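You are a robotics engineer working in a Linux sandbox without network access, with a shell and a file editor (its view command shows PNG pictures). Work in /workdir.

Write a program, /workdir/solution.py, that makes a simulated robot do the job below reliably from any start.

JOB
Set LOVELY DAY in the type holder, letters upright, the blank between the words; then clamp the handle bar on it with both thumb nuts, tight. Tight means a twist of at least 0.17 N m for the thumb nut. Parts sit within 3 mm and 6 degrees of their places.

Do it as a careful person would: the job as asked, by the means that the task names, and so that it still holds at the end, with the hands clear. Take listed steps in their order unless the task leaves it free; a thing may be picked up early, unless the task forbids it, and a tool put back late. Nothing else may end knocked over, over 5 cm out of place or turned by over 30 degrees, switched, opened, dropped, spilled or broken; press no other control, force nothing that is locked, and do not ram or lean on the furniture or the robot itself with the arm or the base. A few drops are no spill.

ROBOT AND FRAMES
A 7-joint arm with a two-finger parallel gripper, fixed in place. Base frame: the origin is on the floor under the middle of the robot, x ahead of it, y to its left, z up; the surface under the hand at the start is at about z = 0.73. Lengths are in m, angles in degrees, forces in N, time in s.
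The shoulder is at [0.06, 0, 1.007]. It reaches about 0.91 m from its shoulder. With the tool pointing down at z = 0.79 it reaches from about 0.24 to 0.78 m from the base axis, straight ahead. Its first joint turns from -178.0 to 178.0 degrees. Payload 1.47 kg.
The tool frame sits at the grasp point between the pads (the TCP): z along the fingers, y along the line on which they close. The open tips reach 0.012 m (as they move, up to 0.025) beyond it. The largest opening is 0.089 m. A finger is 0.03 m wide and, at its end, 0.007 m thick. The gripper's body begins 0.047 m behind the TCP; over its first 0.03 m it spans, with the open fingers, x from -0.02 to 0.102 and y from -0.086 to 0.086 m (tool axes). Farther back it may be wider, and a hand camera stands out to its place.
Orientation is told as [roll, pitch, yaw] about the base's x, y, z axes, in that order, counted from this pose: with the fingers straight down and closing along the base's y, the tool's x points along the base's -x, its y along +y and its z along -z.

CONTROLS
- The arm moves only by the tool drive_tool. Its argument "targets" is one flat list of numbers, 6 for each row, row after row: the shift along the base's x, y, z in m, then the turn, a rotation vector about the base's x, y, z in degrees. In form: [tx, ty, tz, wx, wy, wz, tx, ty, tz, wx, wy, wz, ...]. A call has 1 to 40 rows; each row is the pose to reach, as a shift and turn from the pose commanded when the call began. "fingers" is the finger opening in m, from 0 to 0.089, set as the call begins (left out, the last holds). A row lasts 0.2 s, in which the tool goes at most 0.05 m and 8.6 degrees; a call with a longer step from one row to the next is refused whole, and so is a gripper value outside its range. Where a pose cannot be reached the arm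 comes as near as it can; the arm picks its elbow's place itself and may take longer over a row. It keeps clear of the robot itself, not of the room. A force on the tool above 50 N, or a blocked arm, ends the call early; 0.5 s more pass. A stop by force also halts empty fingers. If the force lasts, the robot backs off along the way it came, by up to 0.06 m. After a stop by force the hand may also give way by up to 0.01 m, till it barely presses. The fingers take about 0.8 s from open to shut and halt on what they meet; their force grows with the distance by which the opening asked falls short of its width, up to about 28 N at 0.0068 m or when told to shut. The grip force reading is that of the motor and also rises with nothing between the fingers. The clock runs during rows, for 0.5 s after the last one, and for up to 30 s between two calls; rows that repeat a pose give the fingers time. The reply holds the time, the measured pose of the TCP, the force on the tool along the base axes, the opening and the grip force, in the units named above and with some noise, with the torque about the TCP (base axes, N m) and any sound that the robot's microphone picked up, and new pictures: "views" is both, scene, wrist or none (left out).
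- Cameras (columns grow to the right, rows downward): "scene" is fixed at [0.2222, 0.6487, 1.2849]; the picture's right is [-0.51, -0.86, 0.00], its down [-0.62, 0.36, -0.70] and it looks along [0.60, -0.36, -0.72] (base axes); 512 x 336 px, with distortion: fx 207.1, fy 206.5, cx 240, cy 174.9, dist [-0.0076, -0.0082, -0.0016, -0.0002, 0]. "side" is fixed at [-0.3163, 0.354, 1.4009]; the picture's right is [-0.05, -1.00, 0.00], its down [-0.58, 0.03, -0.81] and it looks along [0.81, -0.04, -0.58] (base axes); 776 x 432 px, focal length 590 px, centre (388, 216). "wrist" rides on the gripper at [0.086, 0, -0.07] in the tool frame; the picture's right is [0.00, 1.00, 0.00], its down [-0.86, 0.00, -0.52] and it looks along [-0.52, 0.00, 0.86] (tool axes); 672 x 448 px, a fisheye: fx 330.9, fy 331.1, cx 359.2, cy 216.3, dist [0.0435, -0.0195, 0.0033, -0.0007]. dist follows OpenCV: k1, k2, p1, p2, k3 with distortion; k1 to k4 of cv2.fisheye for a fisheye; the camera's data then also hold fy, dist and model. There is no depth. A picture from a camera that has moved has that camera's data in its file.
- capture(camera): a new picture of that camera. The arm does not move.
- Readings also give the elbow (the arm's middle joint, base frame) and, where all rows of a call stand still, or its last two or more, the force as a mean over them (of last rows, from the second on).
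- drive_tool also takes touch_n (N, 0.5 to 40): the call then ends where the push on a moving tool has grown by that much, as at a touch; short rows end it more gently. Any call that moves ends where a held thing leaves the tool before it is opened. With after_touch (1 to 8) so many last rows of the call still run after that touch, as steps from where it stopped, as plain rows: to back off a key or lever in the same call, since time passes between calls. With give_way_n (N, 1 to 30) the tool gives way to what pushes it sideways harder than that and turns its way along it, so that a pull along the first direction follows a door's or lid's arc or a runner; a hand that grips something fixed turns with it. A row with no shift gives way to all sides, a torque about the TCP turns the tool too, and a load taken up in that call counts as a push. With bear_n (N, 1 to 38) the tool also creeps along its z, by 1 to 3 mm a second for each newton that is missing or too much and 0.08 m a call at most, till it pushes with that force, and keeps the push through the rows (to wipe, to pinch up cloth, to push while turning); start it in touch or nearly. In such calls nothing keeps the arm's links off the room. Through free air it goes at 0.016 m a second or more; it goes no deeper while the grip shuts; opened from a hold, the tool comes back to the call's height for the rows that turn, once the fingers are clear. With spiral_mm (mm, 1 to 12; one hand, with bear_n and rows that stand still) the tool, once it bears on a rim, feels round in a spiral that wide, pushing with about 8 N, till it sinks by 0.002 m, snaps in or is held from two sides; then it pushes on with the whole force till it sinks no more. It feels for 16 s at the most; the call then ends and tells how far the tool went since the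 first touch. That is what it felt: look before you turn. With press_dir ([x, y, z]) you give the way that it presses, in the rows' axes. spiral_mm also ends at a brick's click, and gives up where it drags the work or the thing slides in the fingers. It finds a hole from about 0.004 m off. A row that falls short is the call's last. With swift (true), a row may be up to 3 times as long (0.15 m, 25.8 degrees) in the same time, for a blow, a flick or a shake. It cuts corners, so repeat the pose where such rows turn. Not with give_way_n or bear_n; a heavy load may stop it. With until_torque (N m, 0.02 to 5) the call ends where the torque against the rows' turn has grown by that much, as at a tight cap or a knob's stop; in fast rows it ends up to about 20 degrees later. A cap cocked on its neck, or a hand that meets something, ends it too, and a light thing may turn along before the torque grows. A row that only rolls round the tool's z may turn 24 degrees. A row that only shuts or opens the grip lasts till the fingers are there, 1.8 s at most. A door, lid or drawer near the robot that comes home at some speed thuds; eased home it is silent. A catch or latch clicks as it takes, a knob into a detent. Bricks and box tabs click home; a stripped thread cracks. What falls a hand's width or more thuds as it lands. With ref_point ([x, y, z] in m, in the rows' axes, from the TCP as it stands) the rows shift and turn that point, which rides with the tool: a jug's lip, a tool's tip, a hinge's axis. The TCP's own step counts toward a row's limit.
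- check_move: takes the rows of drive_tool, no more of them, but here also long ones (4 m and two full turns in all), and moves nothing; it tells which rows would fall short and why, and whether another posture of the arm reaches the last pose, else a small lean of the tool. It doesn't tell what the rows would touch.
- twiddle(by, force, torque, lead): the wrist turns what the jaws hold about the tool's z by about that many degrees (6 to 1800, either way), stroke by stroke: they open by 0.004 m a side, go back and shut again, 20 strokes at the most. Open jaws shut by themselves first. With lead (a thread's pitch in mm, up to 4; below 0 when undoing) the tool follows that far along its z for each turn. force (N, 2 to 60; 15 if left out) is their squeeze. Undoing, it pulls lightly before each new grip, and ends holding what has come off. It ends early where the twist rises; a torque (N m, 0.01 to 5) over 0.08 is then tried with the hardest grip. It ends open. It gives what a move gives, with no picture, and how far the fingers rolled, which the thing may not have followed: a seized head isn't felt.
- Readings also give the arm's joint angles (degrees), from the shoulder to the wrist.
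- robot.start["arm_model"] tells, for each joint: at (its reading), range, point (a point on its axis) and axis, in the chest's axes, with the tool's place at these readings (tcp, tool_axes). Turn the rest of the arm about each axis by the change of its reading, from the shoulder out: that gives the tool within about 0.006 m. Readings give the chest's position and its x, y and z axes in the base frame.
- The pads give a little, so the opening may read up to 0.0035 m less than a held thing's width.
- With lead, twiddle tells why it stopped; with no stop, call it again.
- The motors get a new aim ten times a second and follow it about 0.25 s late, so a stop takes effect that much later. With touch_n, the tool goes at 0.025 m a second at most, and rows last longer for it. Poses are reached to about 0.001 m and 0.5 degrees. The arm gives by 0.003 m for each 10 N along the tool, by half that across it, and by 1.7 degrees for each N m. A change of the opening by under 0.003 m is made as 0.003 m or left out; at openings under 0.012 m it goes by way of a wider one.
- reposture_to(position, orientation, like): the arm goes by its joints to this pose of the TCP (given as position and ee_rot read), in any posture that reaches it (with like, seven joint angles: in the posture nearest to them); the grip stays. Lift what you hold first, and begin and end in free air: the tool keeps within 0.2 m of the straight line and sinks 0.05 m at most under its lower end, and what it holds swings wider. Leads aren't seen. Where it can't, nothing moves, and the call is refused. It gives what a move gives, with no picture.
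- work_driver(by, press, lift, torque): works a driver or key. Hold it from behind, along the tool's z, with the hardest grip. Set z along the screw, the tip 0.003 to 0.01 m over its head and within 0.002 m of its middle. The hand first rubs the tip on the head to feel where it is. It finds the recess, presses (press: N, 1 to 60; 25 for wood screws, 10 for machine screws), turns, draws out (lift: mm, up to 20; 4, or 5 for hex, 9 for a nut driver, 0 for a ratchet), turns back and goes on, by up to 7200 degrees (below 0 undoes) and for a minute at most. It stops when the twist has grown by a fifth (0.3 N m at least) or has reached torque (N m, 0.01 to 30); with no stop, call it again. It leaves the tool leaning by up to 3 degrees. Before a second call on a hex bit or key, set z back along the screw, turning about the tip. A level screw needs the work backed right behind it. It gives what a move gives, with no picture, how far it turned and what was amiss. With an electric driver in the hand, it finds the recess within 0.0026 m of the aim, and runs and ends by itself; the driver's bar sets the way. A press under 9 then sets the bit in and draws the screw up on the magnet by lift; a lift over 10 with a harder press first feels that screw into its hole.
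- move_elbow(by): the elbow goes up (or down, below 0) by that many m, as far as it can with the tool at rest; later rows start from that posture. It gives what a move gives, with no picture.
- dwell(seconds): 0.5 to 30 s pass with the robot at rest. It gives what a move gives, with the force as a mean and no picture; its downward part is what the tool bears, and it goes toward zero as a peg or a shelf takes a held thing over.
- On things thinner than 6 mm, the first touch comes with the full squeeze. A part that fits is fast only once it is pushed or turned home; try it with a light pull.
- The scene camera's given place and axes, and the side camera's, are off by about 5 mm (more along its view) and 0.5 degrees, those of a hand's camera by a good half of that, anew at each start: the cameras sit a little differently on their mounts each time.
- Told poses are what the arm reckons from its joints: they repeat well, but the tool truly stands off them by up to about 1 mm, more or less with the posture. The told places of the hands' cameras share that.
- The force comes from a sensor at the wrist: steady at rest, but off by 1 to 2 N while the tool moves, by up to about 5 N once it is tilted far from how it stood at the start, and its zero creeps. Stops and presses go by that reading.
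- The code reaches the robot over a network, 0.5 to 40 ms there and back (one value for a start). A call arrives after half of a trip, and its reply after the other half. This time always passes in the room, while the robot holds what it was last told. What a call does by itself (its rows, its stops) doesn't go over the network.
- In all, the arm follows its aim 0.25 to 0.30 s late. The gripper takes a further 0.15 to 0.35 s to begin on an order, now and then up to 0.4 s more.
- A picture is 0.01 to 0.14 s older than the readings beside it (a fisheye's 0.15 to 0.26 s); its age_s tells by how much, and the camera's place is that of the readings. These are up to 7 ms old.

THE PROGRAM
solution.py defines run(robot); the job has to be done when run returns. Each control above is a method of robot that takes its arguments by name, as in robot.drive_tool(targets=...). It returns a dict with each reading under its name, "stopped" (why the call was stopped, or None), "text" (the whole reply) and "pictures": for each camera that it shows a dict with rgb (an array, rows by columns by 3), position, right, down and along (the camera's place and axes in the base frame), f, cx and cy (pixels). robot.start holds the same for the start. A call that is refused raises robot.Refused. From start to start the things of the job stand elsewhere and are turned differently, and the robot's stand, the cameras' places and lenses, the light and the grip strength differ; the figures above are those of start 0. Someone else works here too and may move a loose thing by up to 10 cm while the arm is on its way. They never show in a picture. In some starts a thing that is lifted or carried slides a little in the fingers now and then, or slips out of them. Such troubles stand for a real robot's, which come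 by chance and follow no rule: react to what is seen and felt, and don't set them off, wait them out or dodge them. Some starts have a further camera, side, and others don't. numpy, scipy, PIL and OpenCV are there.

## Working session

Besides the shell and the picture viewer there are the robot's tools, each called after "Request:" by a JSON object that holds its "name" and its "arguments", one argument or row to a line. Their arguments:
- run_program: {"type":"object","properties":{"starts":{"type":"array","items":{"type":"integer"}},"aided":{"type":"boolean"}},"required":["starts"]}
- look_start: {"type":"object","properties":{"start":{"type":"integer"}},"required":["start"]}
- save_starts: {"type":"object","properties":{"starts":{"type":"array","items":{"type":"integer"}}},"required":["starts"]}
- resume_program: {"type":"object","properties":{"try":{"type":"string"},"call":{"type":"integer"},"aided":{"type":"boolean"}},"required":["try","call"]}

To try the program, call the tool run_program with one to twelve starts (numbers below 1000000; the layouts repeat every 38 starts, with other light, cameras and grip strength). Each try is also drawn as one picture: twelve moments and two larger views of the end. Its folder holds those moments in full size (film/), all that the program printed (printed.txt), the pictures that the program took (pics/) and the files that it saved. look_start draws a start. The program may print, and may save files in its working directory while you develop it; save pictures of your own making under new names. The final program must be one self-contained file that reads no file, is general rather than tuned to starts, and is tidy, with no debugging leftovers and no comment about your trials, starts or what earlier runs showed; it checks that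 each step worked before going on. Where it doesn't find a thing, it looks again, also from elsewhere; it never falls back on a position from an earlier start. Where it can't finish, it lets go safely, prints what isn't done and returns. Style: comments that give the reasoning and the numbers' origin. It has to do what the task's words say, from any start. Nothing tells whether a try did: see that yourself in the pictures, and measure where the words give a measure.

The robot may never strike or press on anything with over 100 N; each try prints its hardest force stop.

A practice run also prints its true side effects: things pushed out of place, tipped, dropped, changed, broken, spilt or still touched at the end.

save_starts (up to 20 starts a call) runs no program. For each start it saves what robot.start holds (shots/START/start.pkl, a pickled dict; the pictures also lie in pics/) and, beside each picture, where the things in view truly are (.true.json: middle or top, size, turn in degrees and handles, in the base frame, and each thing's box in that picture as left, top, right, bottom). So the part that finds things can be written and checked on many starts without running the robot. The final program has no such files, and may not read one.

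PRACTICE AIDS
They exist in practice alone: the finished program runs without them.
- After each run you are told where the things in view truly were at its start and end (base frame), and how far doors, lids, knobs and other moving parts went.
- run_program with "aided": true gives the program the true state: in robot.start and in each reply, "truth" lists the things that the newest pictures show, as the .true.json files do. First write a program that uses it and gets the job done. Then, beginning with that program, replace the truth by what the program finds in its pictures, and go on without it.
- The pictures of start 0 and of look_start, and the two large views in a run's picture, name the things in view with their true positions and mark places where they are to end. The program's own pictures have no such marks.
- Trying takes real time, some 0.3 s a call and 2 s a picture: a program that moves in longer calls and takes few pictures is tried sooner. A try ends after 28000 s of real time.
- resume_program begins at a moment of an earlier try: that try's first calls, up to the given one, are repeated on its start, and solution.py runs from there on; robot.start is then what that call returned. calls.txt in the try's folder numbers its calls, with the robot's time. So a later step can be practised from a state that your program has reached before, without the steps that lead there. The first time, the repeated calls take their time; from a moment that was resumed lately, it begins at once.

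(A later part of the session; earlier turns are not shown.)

```bash
cd /workdir; cat dev/build.sh; wc -l dev/parts/*.py; cat dev/parts/10_geometry.py; cat dev/parts/30_arm.py
```

```text
#!/bin/sh
cd /workdir/dev; cat parts/*.py > sol.py
  124 dev/parts/10_geometry.py
   80 dev/parts/20_picture.py
  210 dev/parts/30_arm.py
   58 dev/parts/40_table.py
  142 dev/parts/50_parts.py
   70 dev/parts/55_fit.py
  240 dev/parts/60_survey.py
  194 dev/parts/65_plan.py
  270 dev/parts/70_job.py
  242 dev/parts/80_job.py
 1630 total
"""Set LOVELY DAY in the type holder and clamp the handle bar on it with both thumb nuts.

The hand camera surveys the table and models of the parts are fitted to its pictures. Every grasp and
every path is checked against those models and the wall before it is driven. Every step is checked by
sight or by feel, and after a mishap the table is surveyed anew.

Lengths are in m unless marked mm, angles in degrees. A pose is a 4 x 4 matrix.
"""
import functools
import itertools
from collections import Counter, namedtuple

import cv2
import numpy as np
from scipy import ndimage
from scipy.optimize import least_squares
from scipy.spatial.transform import Rotation

WORDS = "LOVELY DAY"
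MM = 1e-3
TABLE = 0.73                    # height of the table's top, as told
X, Y, Z = np.eye(3)


class Trouble(Exception):
    """A step went otherwise than planned, so what is known about the table may be out of date."""


# ---------------------------------------------------------------- geometry

def spin(axis, degrees):
    """Rotation matrices about axis 0, 1 or 2, for one angle or an array of them."""
    a = np.radians(degrees)
    i, j = (axis + 1) % 3, (axis + 2) % 3
    r = np.zeros(np.shape(a) + (3, 3))
    r[..., axis, axis] = 1
    r[..., i, i] = r[..., j, j] = np.cos(a)
    r[..., j, i], r[..., i, j] = np.sin(a), -np.sin(a)
    return r


def pose(at=(0, 0, 0), axes=np.eye(3)):
    t = np.eye(4)
    t[:3, :3], t[:3, 3] = axes, at
    return t


def turned(axis, degrees):
    return pose(axes=spin(axis, degrees))


def raised(t, by):
    return pose(by * Z) @ t


def about(point, degrees):
    """A turn about the vertical through a point."""
    return pose(point, spin(2, degrees)) @ pose(-point)


def levelled(t):
    """The pose turned about its own z until its y is level."""
    return t @ turned(2, heading(t[2, :2]))


def carry(t, points):
    return np.asarray(points) @ t[:3, :3].T + t[:3, 3]


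def heading(vector):
    return np.degrees(np.arctan2(vector[1], vector[0]))


def wrap(degrees):
    return (degrees + 180) % 360 - 180


def unit(v):
    return v / (np.linalg.norm(v, axis=-1, keepdims=True) + 1e-12)


def apart(a, b):
    """Distance between the origins of two poses."""
    return np.linalg.norm(a[:3, 3] - b[:3, 3])


def turn_between(a, b):
    """Rotation vector, in base axes, that takes pose a to pose b."""
    return Rotation.from_matrix(b[:3, :3] @ a[:3, :3].T).as_rotvec(degrees=True)


def lattice(xs, ys, z=0.0):
    """Points of a level grid, rows by columns by 3."""
    x, y = np.meshgrid(xs, ys)
    return np.dstack([x, y, np.full(x.shape, z)])


inverse = np.linalg.inv


def boxes(*spans):
    """Boxes from (x0, x1, y0, y1, z0, z1) in mm, each as the map that stretches the cube of +-1 onto it."""
    spans = np.reshape(spans, (-1, 3, 2)) * MM
    return np.array([pose(s.mean(1), np.diag(np.ptp(s, axis=1) / 2)) for s in spans]).reshape(-1, 4, 4)


def extent(solids, direction):
    """How far some boxes reach along a direction."""
    along = direction @ solids[:, :3]
    return (along[:, 3] + abs(along[:, :3]).sum(1)).max()


def clearance(a, b):
    """Least gap between two sets of boxes, by separating axes: never more than the true gap."""
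    if not len(a) or not len(b):
        return np.inf
    a, b = np.broadcast_arrays(a[:, None, :3].swapaxes(2, 3), b[None, :, :3].swapaxes(2, 3))
    edges = np.concatenate([a[:, :, :3], b[:, :, :3]], 2)
    crossed = np.cross(a[:, :, [0, 0, 0, 1, 1, 1, 2, 2, 2]], b[:, :, [0, 1, 2] * 3])
    axes = unit(np.concatenate([edges, crossed], 2))
    between = abs(axes @ (a[:, :, 3] - b[:, :, 3])[..., None])[..., 0]
    return (between - abs(axes @ edges.swapaxes(2, 3)).sum(3)).max(2).min()


# ---------------------------------------------------------------- the arm

DOWN = pose(axes=np.diag([-1.0, 1, -1]))    # the tool's axes at roll = pitch = yaw = 0
TIPS = 25 * MM                              # the nearly shut tips reach this far beyond the TCP, as told
WIDE = 0.089                                # largest opening, as told


def hand_boxes(opening, shut=None):
    """Boxes round the hand in the tool frame, measured in pictures and by touch.

    With shut, they take in the room that the fingers sweep on their way to that width.
    """
    w, inner = opening / MM / 2, (shut or opening) / MM / 2
    fingers = [(-15.5, 15.5, *sorted((s * inner, s * (w + thick))), back, front)
               for thick, back, front in ((7, 5, 25), (13, -25, 5)) for s in (1, -1)]
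    links, knuckles = w + 33, 57 + 0.66 * w
    return boxes(*fingers, (-18, 18, -links, links, -47, -22), (-22, 22, -knuckles, knuckles, -85, -45),
                 (-38, 38, -50, 50, -150, -65), (-55, 0, -16, 16, -125, -74),     # body and its junction box
                 (68, 100, -15, 15, -95, -60), (30, 108, -15, 15, -120, -82),     # camera and its stalk
                 (-52, 52, -52, 52, -290, -150))                                  # wrist


class Kinematics:
    """The arm's joints turn about z, y, z, y, z, y, z, and the first three meet in the shoulder."""

    def __init__(self, start):
        model = start["arm_model"]
        back, points = np.eye(4), []        # undo the joints one by one to get the links at zero angles
        for angle, point, axis in zip(model["at"], model["point"], model["axis"]):
            point, axis = carry(back, point), unit(back[:3, :3] @ axis)
            undo = Rotation.from_rotvec(-angle * axis, degrees=True).as_matrix()
            back = pose(point, undo) @ pose(-point) @ back
            points.append(point)
        self.shoulder = points[1] + start["chest position"]
        links = np.diff([points[1], points[3], points[5], carry(back, model["tcp"])], axis=0) * [1, 0, 1]
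        self.upper, self.fore, self.hand = links
        self.limits = np.array(model["range"])

    def forward(self, q):
        """The tool's pose and the places of elbow and wrist at joint angles q."""
        r = spin(2, q[0]) @ spin(1, q[1]) @ spin(2, q[2])
        elbow = self.shoulder + r @ self.upper
        r = r @ spin(1, q[3])
        wrist = elbow + r @ self.fore
        r = r @ spin(2, q[4]) @ spin(1, q[5])
        return pose(wrist + r @ self.hand, r @ spin(2, q[6] + 180)), elbow, wrist

    def postures(self, tool):
        """All joint angles that give a pose: with the last joint chosen, the others follow in closed form."""
        q7 = np.arange(*self.limits[6], 0.5)
        r6 = tool[:3, :3] @ spin(2, -q7 - 180)
        reach = tool[:3, 3] - r6 @ self.hand - self.shoulder
        upper, fore = np.linalg.norm(self.upper), np.linalg.norm(self.fore)
        bend = ((reach ** 2).sum(1) - upper ** 2 - fore ** 2) / (2 * upper * fore)
        q4 = np.degrees(np.arccos(np.clip(bend, -1, 1))) + heading(self.upper[::-2]) - heading(self.fore[::-2])
        in_fore = spin(1, -q4) @ self.upper + self.fore
        in_hand = np.einsum("nji,nj->ni", r6, reach)
        lean = in_fore[:, 2] / np.hypot(in_hand[:, 0], in_hand[:, 2])
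        real = (abs(bend) < 1) & (abs(lean) < 1)
        q7, r6, reach, q4, in_fore, in_hand, lean = (v[real] for v in (q7, r6, reach, q4, in_fore, in_hand, lean))
        found = []
        for wrist_side, shoulder_side in itertools.product((1, -1), repeat=2):
            q6 = wrap(np.degrees(np.arctan2(-in_hand[:, 0], in_hand[:, 2]) + wrist_side * np.arccos(lean)))
            r5 = r6 @ spin(1, -q6)
            q5 = -heading(np.einsum("nji,nj->in", r5, reach) * in_fore[:, 0])
            r3 = r5 @ spin(2, -q5) @ spin(1, -q4)
            q1 = heading(shoulder_side * r3[:, :, 2].T)
            q2 = shoulder_side * np.degrees(np.arccos(np.clip(r3[:, 2, 2], -1, 1)))
            q3 = heading(shoulder_side * (r3[:, 2] * [-1, 1, 0]).T)
            found.append(np.c_[q1, q2, q3, q4, q5, q6, q7])
        return np.vstack(found)

    def solve(self, tool, like=None):
        """The plainest posture for a pose (elbow up, joints off their stops) and its strain, or (None, inf).

        With like, the posture is the one nearest to those joint angles.
        """
        q = self.postures(tool)
        room = np.minimum(q - self.limits[:, 0], self.limits[:, 1] - q)
        swung = abs(wrap(q[:, 0] - heading(tool[:3, 3] - self.shoulder)))
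        good = (room.min(1) > 5) & (abs(q[:, 2]) < 70) & (abs(q[:, 4]) < 110) & (swung < 70) & (q[:, 3] > 30)
        good &= abs(q[:, 0]) < 107          # a mast on a rear corner of the stand is in the way beyond that
        good &= abs(heading(tool[:3, 3] - self.shoulder)) < 107
        if not good.any():
            return None, np.inf
        q, room = q[good], room[good]
        strain = (q[:, 4] / 60) ** 2 + (q[:, 2] / 30) ** 2 + (np.maximum(0, 2 - room / 10) ** 2).sum(1)
        best = np.argmin(strain if like is None else ((q - like) ** 2).sum(1))
        return tuple(q[best]), strain[best]


class Arm:
    """Drives the robot, and keeps the hand and what it holds clear of the scene on the way."""

    def __init__(self, robot, scene):
        self.robot, self.scene = robot, scene
        self.kinematics = Kinematics(robot.start)
        self.note(robot.start)
        self.aim = self.at                  # the pose last commanded, from which rows count
        self.load = boxes()                 # what is held, in the tool frame

    def note(self, reply):
        self.reply = reply
        self.at = pose(reply["position"], Rotation.from_euler("xyz", reply["ee_rot"], degrees=True).as_matrix()) @ DOWN
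        self.force = np.array(reply.get("mean force", reply["contact_force"]))
        self.width = reply["width"]

    def drive(self, poses, **options):
        """One row to each pose. Tells whether the last one was reached."""
        rows = [np.r_[t[:3, 3] - self.aim[:3, 3], turn_between(self.aim, t)] for t in poses]
        self.note(self.robot.drive_tool(targets=np.ravel(rows).tolist(), **options))
        reached = not self.reply["stopped"] and apart(self.at, poses[-1]) < 4 * MM
        self.aim = poses[-1] if reached else self.at
        return reached

    def line(self, goal, step=0.04, **options):
        """Straight to a pose, within the limits of 0.05 m and 8.6 degrees a row and 40 rows a call."""
        shift, turn = goal[:3, 3] - self.aim[:3, 3], turn_between(self.aim, goal)
        rows = int(min(39, max(np.linalg.norm(shift) / step, np.linalg.norm(turn) / 8))) + 1
        return self.drive([pose(self.aim[:3, 3] + k * shift,
                                Rotation.from_rotvec(k * turn, degrees=True).as_matrix() @ self.aim[:3, :3])
                           for k in np.arange(1, rows + 1) / rows], **options)

    def fingers(self, opening):
        self.drive([self.aim], fingers=opening)

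    def picture(self):
        """A wrist picture after a still row, since a picture is up to 0.26 s older than its readings."""
        self.drive([self.aim], views="wrist")
        return Picture(self.reply["pictures"]["wrist"], self.at @ hand_boxes(self.width))

    def body(self, q, opening):
        """Boxes round the hand, the wrist and the forearm at joint angles q."""
        tool, elbow, wrist = self.kinematics.forward(q)
        knots = [pose(wrist + k * (elbow - wrist), 0.05 * np.eye(3)) for k in (0, 0.3)]
        return np.concatenate([tool @ hand_boxes(opening), knots])

    def above(self, tool, load):
        """A pose lifted until the hand and its load are in free air."""
        lowest = -extent(tool @ np.concatenate([hand_boxes(0.03), load]), -Z)
        return raised(tool, max(0, self.scene.sky - lowest))

    def porch(self, tool):
        """The pose drawn back until 40 mm from the wall: moves by the joints are too rough for less."""
        solids = tool @ np.concatenate([hand_boxes(self.width), self.load])
        lacking = 40 * MM - clearance(solids, self.scene.wall)
        return pose(-lacking * self.scene.table[:3, 1]) @ tool if lacking > 5 * MM else tool

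    def way_is_clear(self, first, last):
        """reposture_to runs straight through joint space; it is followed here in steps of 4 degrees."""
        solids = self.scene.solids()
        for q in np.linspace(first, last, int(abs(np.subtract(last, first)).max() / 4) + 3)[1:-1]:
            moving = np.concatenate([self.body(q, self.width), self.kinematics.forward(q)[0] @ self.load])
            if (-extent(moving, -Z) < self.scene.sky - 6 * MM or clearance(moving, solids) < 6 * MM
                    or clearance(moving, self.scene.wall) < 22 * MM):
                return False
        return True

    def open_air(self, tool):
        """A waypoint for a pose: the fingers straight down, over the table, well in from the wall and its ends."""
        table = self.scene.table
        foot, along = carry(inverse(table), [self.kinematics.shoulder, tool[:3, 3]])[:, 0]
        return pose(carry(table, (foot + 0.6 * (along - foot), -0.07, 0.17)), spin(2, heading(tool[:3, 1]) - 90)) @ DOWN

    def travel(self, goal):
        """From free air to a pose in free air, by as few stops as give a clear way. False if there is none."""
        leave, arrive = self.porch(self.aim), self.porch(goal)
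        last = arrive, self.kinematics.solve(arrive)[0]
        if not last[1]:
            return False
        if apart(leave, self.aim) > 0:
            self.line(leave)
        stops = ([(raised(leave, up), self.reply["joint angles"]) for up in (0.03, 0.08)]
                 + [(raised(self.open_air(end), up), None) for end in (leave, arrive) for up in (0, 0.1)]
                 + [(raised(arrive, up), last[1]) for up in (0.08, 0.03)])
        stops = [(tool, q) for tool, like in stops for q in self.kinematics.solve(tool, like)[:1] if q]
        is_clear, refusals = functools.lru_cache(None)(self.way_is_clear), 0
        for route in ([*via, last] for count in range(5) for via in itertools.combinations(stops, count)):
            joints = [tuple(self.reply["joint angles"])] + [q for _, q in route]
            if refusals < 3 and all(map(is_clear, joints, joints[1:])):
                try:
                    for tool, q in route:
                        self.jump(tool, q)
                except self.robot.Refused:
                    refusals += 1
                    continue
                if apart(arrive, goal) > 0 and not self.line(goal, touch_n=10):
                    self.line(arrive)
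                    raise Trouble("the hand was held up near the wall")
                return True
        return False

    def jump(self, tool, q, splits=3):
        """To a pose by the joints. The robot refuses some long ways, but takes the same way in shorter legs."""
        angles = Rotation.from_matrix((tool @ DOWN)[:3, :3]).as_euler("xyz", degrees=True)
        try:
            self.note(self.robot.reposture_to(position=tool[:3, 3].tolist(), orientation=angles.tolist(),
                                              like=list(map(float, q))))
        except self.robot.Refused:
            if not splits:
                raise
            halfway = np.add(self.reply["joint angles"], q) / 2
            self.jump(self.kinematics.forward(halfway)[0], halfway, splits - 1)
            self.jump(tool, q, splits - 1)
        self.aim = tool
        if self.reply["stopped"] or apart(self.at, tool) > 10 * MM:
            self.aim = self.at
            raise Trouble((self.reply["stopped"] or "the arm was held up on its way").split(";")[0])
```

```bash
cd /workdir; cat dev/parts/70_job.py
```

```text
# ---------------------------------------------------------------- looking

class Eyes:
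    """Takes the pictures and keeps the scene up to date."""

    def __init__(self, robot, scene, arm):
        self.scene, self.arm = scene, arm
        self.first = [Picture(data) for data in robot.start["pictures"].values()]
        self.lens = carry(inverse(arm.at), robot.start["pictures"]["wrist"]["position"])
        self.askew = None                   # the camera's true pose in its told one, once that is known

    def picture(self):
        picture = self.arm.picture()
        picture.eye = picture.told if self.askew is None else picture.told @ self.askew
        return picture

    def look(self, target, facing, slant, distance):
        """A picture of a point, taken toward a heading and slanting that much from the vertical, or None.

        The aim is 16 degrees off the tool's z, in the part of the picture that the fingers leave free.
        A view that is out of reach or too near the wall is tried again from nearer the robot.
        """
        arm, scene = self.arm, self.scene
        axes = pose(axes=spin(2, facing) @ spin(1, 16 - slant)) @ DOWN
        lens = target + distance * spin(2, facing) @ spin(1, -slant) @ Z
        inward = unit((arm.kinematics.shoulder + 0.25 * scene.table[:3, 1] - lens) * [1, 1, 0])
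        for back, swing in itertools.product(np.arange(0, 0.25, 0.03), (0, 25, -25)):
            tool = pose(lens + back * inward, spin(2, swing)) @ axes @ pose(-self.lens)
            q, strain = arm.kinematics.solve(tool)
            if strain < 4:
                body = arm.body(q, arm.width)
                if (clearance(body, scene.wall) > 36 * MM and clearance(body, scene.solids()) > 15 * MM
                        and -extent(body, -Z) > scene.sky and arm.travel(tool)):
                    return self.picture()
        return None

    def close_up(self, target):
        """Two near pictures of a point, from either side along the table."""
        self.arm.fingers(WIDE)
        pictures = [self.look(target, heading(self.scene.table[:3, 0]) + facing, 15, 0.21) for facing in (0, 180)]
        return [picture for picture in pictures if picture]

    def overview(self):
        """The fixed cameras may miss an end of the table, so the hand looks at both from high up.

        Seen from afar, the table may seem up to 35 mm wider than it is, so the wall is taken to be nearer.
        """
        scene = self.scene
        scene.set_table(*guess_table(self.first), wall_gap=-10 * MM)
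        ahead = heading(scene.table[:3, 1])
        more = [self.look(spin(2, ahead + side) @ [0.5, 0, TABLE], ahead + 180, 5, 0.38) for side in (25, -25)]
        scene.set_table(*guess_table(self.first + [p for p in more if p]), wall_gap=-10 * MM)

    def sweep(self, passes):
        """Passes along the table, each at a depth (-1 front, 1 back), toward a heading and at a slant."""
        table, (length, width) = self.scene.table, self.scene.half
        foot = carry(inverse(table), self.arm.kinematics.shoulder)[0]
        stops = np.linspace(min(length - 0.1, foot + 0.5) - 0.04, max(-length + 0.1, foot - 0.45) + 0.04, 5)
        pictures = [self.look(carry(table, (along, depth * width, 0)), heading(table[:3, 0]) + facing, slant, 0.27)
                    for k, (depth, facing, slant) in enumerate(passes) for along in stops[::(-1) ** k]]
        return [picture for picture in pictures if picture]

    def survey(self, is_complete):
        """Finds everything anew. Three directions keep any part from hiding behind another; if a part is
        missing all the same, three more follow."""
        scene, pictures = self.scene, []
        self.arm.fingers(WIDE)
        if self.askew is None:
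            self.overview()
        for passes in ([(0.6, -90, 0), (-0.45, 0, 20), (0.15, 180, 20)], [(-0.7, -90, 0), (0.4, 0, 5), (-0.5, 180, 5)]):
            pictures += self.sweep(passes)
            if self.askew is None:
                for _ in range(2):          # with a rough correction, more of the sightings are matched up
                    askew = calibrate(group_labels(pictures, scene))
                    for picture in pictures:
                        picture.eye = picture.told @ askew
                grid = table_grid(scene, 2 * MM, 0, 0.06)
                top = largest_patch(vote(pictures, masks_of(pictures, "table"), grid) > 0.5)
                scene.set_table(*table_round(grid[top]), wall_gap=13 * MM)      # measured: 15 to 17 mm
                self.askew = askew
            scene.things = find_things(scene, pictures)
            if is_complete():
                return
        raise Trouble("not all the parts are in sight")

    def glance(self):
        """A picture from where the hand is. Bare table in the place of a part means that someone moved it."""
        picture = self.picture()
        for thing in self.scene.things:
            core = carry(thing.solids[0], list(itertools.product((-0.6, 0, 0.6), repeat=3)))
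            core = core[picture.sees(core, self.arm.at @ self.arm.load[:1]) & (picture.detail(core) > 0.8)]
            if len(core) > 12 and picture.sample(picture.masks["bare"], core).mean() > 0.6:
                raise Trouble(f"the {thing.kind.name} is no longer where it was")
        return picture

    def refit(self, thing, pictures, spread, riders=()):
        """The pose of a thing near its supposed one, as some pictures show it.

        Letters that ride on it count too, since their labels are far sharper marks than any edge.
        """
        def hiding(part):
            return np.concatenate([bodies([t for t in self.scene.things if t is not part]), self.arm.at @ self.arm.load[:1]])

        def labelled(part):
            return part.letter and any(label_shows(part.pose, picture, hiding(part)) for picture in pictures)

        parts = [thing] + list(filter(labelled, riders))
        scores = [(matcher(part, pictures, hiding(part)), inverse(thing.pose) @ part.pose) for part in parts]
        where, match = climb(lambda poses: np.mean([score(poses @ at) for score, at in scores], 0), thing.pose, spread)
        if match < (0.65 if labelled(thing) else 0.22 if thing.kind is HOLDER else 0.33):
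            raise Trouble(f"the {thing.kind.name} is not where it should be")
        return where


# ---------------------------------------------------------------- handling

GENTLE = 4          # N: twice the force sensor's error in motion, and too little to shift the loose holder


class Hand:
    """Picks things up and puts them down. All that goes down goes slowly and stops at a touch of a few newtons."""

    def __init__(self, scene, arm, eyes, planner):
        self.scene, self.arm, self.eyes, self.planner = scene, arm, eyes, planner
        self.held = None                    # the thing in the fingers, with the pose from which it was taken
        self.grasp = None

    def hover(self, tool):
        if not self.arm.travel(self.arm.above(tool, self.arm.load)):
            raise Trouble("the arm finds no way through the air")
        self.check_grip()

    def lower(self, tool, step=0.04, touch=GENTLE):
        """Goes down to a pose; tells how far short of it a touch ended the move."""
        self.arm.line(tool, step, touch_n=touch)
        self.check_grip()
        return self.arm.at[2, 3] - tool[2, 3]

    def press(self, force, sway=0, **options):
        """Bears down for a while, perhaps swaying to and fro in three directions; tells how far the hand sank."""
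        arm, height = self.arm, self.arm.at[2, 3]
        ways = spin(2, [0, 60, 120] if sway else [0]) @ X
        arm.drive([pose(side * sway * way) @ arm.aim for way in ways for side in (1, 1, -1, -1, -1, 1, 0)],
                  bear_n=force, press_dir=[0, 0, -1], **options)
        arm.aim = arm.at
        self.check_grip()
        return height - arm.at[2, 3]

    def ease_in(self, tool, up):
        """Lowers a block into its pocket, which leaves it 0.6 mm of play, to a height over the tool's pose at home.

        A block that only rubs goes on under a steady push. One that bears on the rim, 16 mm short, has to feel
        round for the pocket; once it is in, that would only drag the holder along.
        """
        def short():
            return self.arm.at[2, 3] - tool[2, 3]

        if self.lower(raised(tool, up - MM)) > 3 * MM:
            while short() > up + 2 * MM and self.press(8) > MM:
                pass
            if short() > 13.3 * MM:
                self.press(8, spiral_mm=4)
            if short() > 13.3 * MM:
                raise Trouble(f"the {self.held.kind.name} does not go into its pocket")
            self.arm.line(raised(self.arm.at, MM))

    def slip_over(self, tool, drop, swing):
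        """Lowers the bar or a nut over the studs, which leave it 1 mm of play; there it sinks deeper by a drop.

        Where it lands on a stud's tip, it is lifted off and tried a little aside, in the pattern of a sunflower's
        seeds, and turned by up to a swing. The bar can also catch 6 mm short of home; swaying frees it.
        """
        highest = drop
        for k in range(25):
            aside = pose(0.6 * MM * np.sqrt(k) * spin(2, 137.5 * k) @ X) @ about(tool[:3, 3], swing * np.sin(2 * k))
            self.lower(raised(aside @ tool, highest + 4 * MM))
            short = self.lower(raised(aside @ tool, -MM), step=2 * MM, touch=3) - MM
            highest = max(highest, short)
            if short < highest - 0.6 * drop:
                for sway in (1.5 * MM, 1.5 * MM, 2.5 * MM):
                    short -= self.press(5, sway) if short > 1.5 * MM else 0
                if short < 7.5 * MM:
                    return
            if highest > drop + 8 * MM:
                break
            self.arm.line(raised(self.arm.at, highest + 4 * MM - short))
        raise Trouble(f"the {self.held.kind.name} does not go over the stud")

    def rise(self):
        self.arm.line(self.arm.above(self.arm.aim, self.arm.load), step=0.015)
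        self.check_grip()

    def holding(self):
        """The pads give, so the opening reads up to 3.5 mm less than the width."""
        return self.held is not None and -3.5 * MM < self.arm.width - self.grasp.width < 2 * MM

    def check_grip(self):
        if self.held and not self.holding():
            raise Trouble(f"the {self.held.kind.name} is not in the fingers")

    def opening(self, tool, width, but):
        """The wider of two openings, where the neighbours leave room for it."""
        solids = self.scene.solids(but=(but,))
        wide, narrow = (self.planner.effort(tool, width, solids, slack=k * SLACK) for k in (2, 1))
        return width + SLACK * (2 if wide < narrow + 0.6 else 1)

    def pick(self, thing, grasp):
        arm, tool = self.arm, thing.pose @ inverse(grasp.grip)
        arm.fingers(self.opening(tool, grasp.width, thing))
        self.hover(tool)
        spin_doubt = 0 if thing.kind is NUT and thing.upright else 1 if thing.kind is BAR else 3
        thing.pose = self.eyes.refit(thing, [self.eyes.glance()], [1.5, 1.5, 0, 0, 0, spin_doubt])
        tool = thing.pose @ inverse(grasp.grip)
        short = self.lower(tool)
        if short > 3 * MM:
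            raise Trouble(f"the fingers met something beside the {thing.kind.name}")
        if arm.reply["stopped"]:            # a tip is on the table
            arm.line(raised(arm.at, 1.5 * MM))
        arm.fingers(0)
        self.held, self.grasp = thing, grasp._replace(grip=inverse(arm.at) @ thing.pose)
        self.grasp.grip[1, 3] = grasp.grip[1, 3]        # the pads have centred it
        self.scene.things.remove(thing)
        arm.load = self.grasp.grip @ thing.kind.solids
        self.check_grip()
        self.rise()

    def release(self, where):
        arm, thing = self.arm, self.held
        arm.fingers(self.opening(arm.at, self.grasp.width, None))
        self.held, arm.load, thing.pose = None, boxes(), where
        self.scene.things.append(thing)
        self.rise()

    def tool_for(self, goal):
        return goal @ inverse(self.grasp.grip)

    def park(self, goal):
        """Puts the held thing down on the table and makes sure that it stays as it was put."""
        thing = self.held
        self.hover(self.tool_for(goal))
        self.eyes.glance()
        if self.lower(raised(self.tool_for(goal), -MM)) > 10 * MM:
            raise Trouble(f"something is in the way under the {thing.kind.name}")
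        self.release(raised(goal, TABLE + extent(goal @ thing.kind.solids, -Z)))
        pictures = self.eyes.close_up(thing.at)
        thing.pose = self.eyes.refit(thing, pictures, [2, 2, 0, 0, 0, 3])
        if thing.kind is BLANK and thing.pose[2, 2] < -0.9:
            thing.pose = thing.pose @ turned(0, 180)
        if thing.kind is LETTER and thing.upright and not thing.letter:
            read_label(thing, pictures)
            if not thing.letter:
                raise Trouble("a label can't be read")

    def let_go(self):
        """After a mishap: what is still held goes back where it came from, and the hand into free air."""
        arm = self.arm
        if self.holding():
            tool = self.held.pose @ inverse(self.grasp.grip)
            try:
                self.rise()
                self.hover(tool)
            except Trouble:
                tool = raised(arm.aim, TABLE + extent(arm.aim @ arm.load, -Z))
            if self.holding():
                arm.line(tool, touch_n=GENTLE)
        self.held, arm.load = None, boxes()
        arm.fingers(min(WIDE, max(arm.width + SLACK, 0.02)))
        self.rise()
```

```bash
cd /workdir; cat dev/parts/80_job.py
```

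```text
# ---------------------------------------------------------------- the job

STEPS = ("setting the type", "laying the handle bar on it", "starting the thumb nuts", "tightening them")
MISHAPS = 15                    # each of the 13 parts may slip from the fingers once, and then some
ENGAGED, HOME = 57, 51.3        # mm: the middle of a nut that has dropped onto its thread, and of one on the plate
PITCH = 1 * MM
SNUG = 0.1                      # N m: clearly more than the 0.03 of a nut that runs free
ENOUGH = 0.21                   # N m: the 0.17 asked for, and the 0.04 by which readings scatter
TIGHT = 0.26                    # N m: the aim; weak fingers may slip round the nut a little before that


class Job:
    def __init__(self, robot):
        self.scene = Scene()
        self.arm = Arm(robot, self.scene)
        self.eyes = Eyes(robot, self.scene, self.arm)
        self.planner = Planner(self.scene, self.arm)
        self.hand = Hand(self.scene, self.arm, self.eyes, self.planner)
        self.done = 0                       # how many of the steps

    # ------------------------------------------------------------ what stands where

    @property
    def holder(self):
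        return self.scene.all(HOLDER)[0]

    def seat(self, k):
        return self.holder.pose @ pose(np.array([POCKETS[k], 0, TYPE_HEIGHT - (15 if WORDS[k] == " " else TALL / 2)]) * MM)

    def on_stud(self, end, height):
        return self.holder.pose @ pose(np.array([end * STUD, 0, height]) * MM)

    def blocks_for(self, k):
        return [t for t in self.scene.all(LETTER, BLANK) if (t.letter if t.kind is LETTER else " ") == WORDS[k]]

    def block_in(self, k):
        """The right block, if it sits in a pocket the right way round."""
        for thing in self.blocks_for(k):
            along = thing.pose[:3, 0] @ self.holder.pose[:3, 0]
            if thing.upright and apart(thing.pose, self.seat(k)) < 3 * MM and (
                    abs(along) if thing.kind is BLANK else along) > np.cos(np.radians(6)):
                return thing
        return None

    def bar_on(self):
        """The bar, if both its holes are round the studs; a nut takes it the last 6 mm down."""
        for bar in self.scene.all(BAR):
            holes = carry(inverse(self.holder.pose) @ bar.pose, np.outer(ENDS, STUD * MM * X)) / MM
            if (abs(abs(holes) - [STUD, 0, MOUNTED + 2]) < [4, 4, 7]).all():
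                return bar
        return None

    def nut_on(self, end):
        return next((t for t in self.scene.all(NUT) if t.pose[2, 2] > 0.95 and t.at[2] > TABLE + 45 * MM
                     and np.hypot(*(t.at - self.on_stud(end, 0)[:3, 3])[:2]) < 6 * MM), None)

    def mounted(self):
        """Everything that is in its place on the holder."""
        things = [*map(self.block_in, range(len(WORDS))), self.bar_on(), *map(self.nut_on, ENDS)]
        return [thing for thing in things if thing]

    def take_stock(self):
        """After a survey: settles which way the text runs, and tells whether all parts have been found."""
        scene = self.scene
        if [len(scene.all(kind)) for kind in (HOLDER, BAR, NUT)] != [1, 1, 2]:
            return False
        # The holder is alike at both ends. The text is to be upright for the robot, unless it has been begun.
        ways = []
        for _ in ENDS:
            self.holder.pose = self.holder.pose @ turned(2, 180)
            ways.append((len(self.mounted()) + 0.1 * self.holder.pose[:3, 1] @ self.holder.at, self.holder.pose))
        self.holder.pose = max(ways, key=lambda way: way[0])[1]
        over_type = self.holder.pose @ boxes((-100, 100, -20, 20, 30, 90))
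        if self.done and clearance(scene.all(BAR)[0].solids, over_type) < 0:        # it hides the proofread type
            scene.things = [t for t in scene.things if t.kind not in (LETTER, BLANK)]
            return True
        letters = Counter(t.letter for t in scene.all(LETTER) if t.letter)
        return len(scene.all(LETTER)) == len(WORDS) - 1 and len(scene.all(BLANK)) == 1 and letters <= Counter(WORDS)

    def find_holder(self, pictures, yaw_doubt=0):
        """Refits the holder, with all that is on it, and gives the correction."""
        change = self.eyes.refit(self.holder, pictures, [0.8, 0.8, 0, 0, 0, yaw_doubt], self.mounted())
        change = change @ inverse(self.holder.pose)
        for thing in self.mounted() + [self.holder]:
            thing.pose = change @ thing.pose
        return change

    # ------------------------------------------------------------ bringing parts to the holder

    def fetch(self, choices, goals):
        """Regrasps and clears the way as needed, and ends holding one of some things; gives the goal for it."""
        for _ in range(6):
            move = self.planner.next_move(choices, goals, self.mounted())
            self.hand.pick(move.thing, move.grasp)
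            if any(move.goal is goal.pose for goal in goals):
                return move.goal
            self.hand.park(move.goal)
            if not goals and move.thing.upright and move.thing in choices:
                return None
        raise Trouble(f"the {choices[0].kind.name} can't be got into a good grasp")

    def insert(self, goal, up=0):
        """Brings the held thing to its place on the holder, lets go of it that much higher, and sees that it is in."""
        hand, thing = self.hand, self.hand.held
        hand.hover(hand.tool_for(raised(goal, up)))
        is_block = thing.kind in (LETTER, BLANK)            # the bar and the nuts hide too much to tell the heading
        goal = self.find_holder([self.eyes.glance()], yaw_doubt=0.3 * is_block) @ goal
        if is_block:
            hand.ease_in(hand.tool_for(goal), up)
        elif thing.kind is BAR:
            hand.slip_over(hand.tool_for(goal), drop=17 * MM, swing=0.5)
        else:
            hand.slip_over(hand.tool_for(goal), drop=4 * MM, swing=0)
        hand.release(goal)
        self.confirm(thing, [self.eyes.glance()])

    def confirm(self, thing, pictures):
        """The thing is to be seen where it belongs. Seen aslant, one that is stuck too high seems shifted."""
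        seen = self.eyes.refit(thing, pictures, [0.7, 0.7, 0, 0, 0, 0])
        if apart(seen, thing.pose) > (5 if thing.kind is BAR else 3) * MM:
            raise Trouble(f"the {thing.kind.name} has not settled in its place")

    def set_type(self):
        for thing in self.scene.all(LETTER):
            if not thing.letter:            # a label is read once its block stands upright
                self.fetch([thing], [])
        if not self.take_stock():
            raise Trouble("the labels do not spell the words")
        for k in range(len(WORDS)):
            if self.block_in(k):
                continue
            # Where the fingers have no room beside the neighbours, a block is let go part of the way in.
            goals = [Goal(cost, raised(self.seat(k), up * MM) @ turned(2, turn))
                     for cost, up in ((0, 0), (4, 9), (5, 12.5)) for turn in ((0, 180) if WORDS[k] == " " else (0,))]
            goal = self.fetch([t for t in self.blocks_for(k) if t not in self.mounted()], goals)
            up = goal[2, 3] - self.seat(k)[2, 3]
            self.insert(raised(goal, -up), up)

    def proofread(self):
        """Looks over the whole line before the bar covers it. Its length also gives the holder's exact heading."""
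        pictures = self.eyes.close_up(self.holder.at + TALL * MM * Z)
        self.find_holder(pictures, yaw_doubt=0.3)
        for k in range(len(WORDS)):
            self.confirm(self.block_in(k), pictures)

    def mount_bar(self):
        goals = [Goal(0, raised(self.holder.pose, MOUNTED * MM) @ turned(2, turn)) for turn in (0, 180)]
        self.insert(self.fetch(self.scene.all(BAR), goals))

    def start_nut(self, end):
        goals = [Goal(0, self.on_stud(end, ENGAGED) @ turned(2, turn)) for turn in range(0, 360, 20)]
        self.insert(self.fetch([t for t in self.scene.all(NUT) if t not in self.mounted()], goals))

    # ------------------------------------------------------------ turning the nuts

    def twist(self, nut):
        """The torque that a nut holds against the hand: the one about the TCP, and that of the force on its lever."""
        return self.arm.reply["moment"][2] + np.cross(self.arm.at[:3, 3] - nut.at, self.arm.force)[2]

    def turn_nut(self, end, most, torque, step):
        """Turns a nut on, stroke by stroke, by at most some degrees or until it holds a torque; gives what it held.

        The torque is read after each step of so many degrees. The highest reading may be a jolt, so the next counts.
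        """
        arm, hand, nut = self.arm, self.hand, self.nut_on(end)
        home = self.on_stud(end, HOME)
        middle, half = self.planner.stroke(nut, home)
        middle = pose(-home[:3, 3]) @ middle

        def round_stud(first, last, row=24):
            """The tool's poses from one angle of the stroke to another. A still row lets the fingers shut or open."""
            angles = np.linspace(first, last, int(np.ceil(abs(last - first) / row)) + 1)
            return [arm.aim] + [pose(nut.at, spin(2, angle)) @ middle for angle in angles[1:]]

        start = round_stud(0, half)[-1]
        arm.fingers(24 * MM + SLACK)
        hand.hover(start)
        nut.pose = self.eyes.refit(nut, [self.eyes.glance()], [1, 1, 0, 0, 0, 0])
        if hand.lower(round_stud(0, half)[-1]) > 3 * MM:
            raise Trouble("the fingers met something beside a thumb nut")
        twists = [0, 0]
        for _ in range(int(most / 2 / half)):
            free, angle = self.twist(nut), half
            while angle > -half and twists[0] < torque:
                last, angle = angle, max(angle - step, -half)
                arm.drive(round_stud(last, angle)[last < half:], fingers=0, swift=True)
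                if not -3.5 * MM < arm.width - 24 * MM < 2.5 * MM:
                    raise Trouble("a thumb nut is not in the fingers")
                twists = sorted(twists + [self.twist(nut) - free])[-2:]
            nut.pose = raised(nut.pose, -min(PITCH * (half - angle) / 360, nut.at[2] - home[2, 3]))
            arm.drive(round_stud(angle, half), fingers=24 * MM + SLACK, swift=True)
            if arm.reply["stopped"]:
                raise Trouble("the hand was held up beside a thumb nut")
            if twists[0] >= torque:
                break
        hand.rise()
        return twists[0]

    def tighten(self):
        """A nut that is tightened alone levers the bar up at the other end. So both are spun down to 1 mm over
        the plate, one is made snug, and then they are tightened in turn, the last time to check."""
        for end in ENDS:
            gap = self.nut_on(end).at[2] - TABLE - HOME * MM
            if gap > 1.5 * MM:
                self.turn_nut(end, (gap - MM) / PITCH * 360, SNUG, step=90)
        for end, torque in ((1, SNUG), (-1, TIGHT), (1, TIGHT), (-1, TIGHT)):
            if self.turn_nut(end, 1200, torque, step=7.5) < min(torque, ENOUGH):
                raise Trouble("a thumb nut does not get tight")

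    # ------------------------------------------------------------ the whole

    def work(self):
        """Surveys the table and does whatever is still to do."""
        self.eyes.survey(self.take_stock)
        if self.scene.all(LETTER):
            self.done = 0
            self.set_type()
            self.proofread()
        self.done = 1
        if not self.bar_on():
            self.mount_bar()
        self.done = 2
        for end in ENDS:
            if not self.nut_on(end):
                self.start_nut(end)
        self.done = 3
        self.tighten()
        self.done = 4


def run(robot):
    job = Job(robot)
    for mishaps in range(MISHAPS):
        try:
            job.work()
            break
        except (Trouble, robot.Refused) as trouble:
            print(f"Looking again: {trouble}.")
            job.hand.let_go()
            job.planner.whim = mishaps
    job.arm.line(raised(job.arm.aim, 0.05))
    print(f"Not done: {', '.join(STEPS[job.done:])}." if STEPS[job.done:] else "Done: the type is set and clamped.")
```

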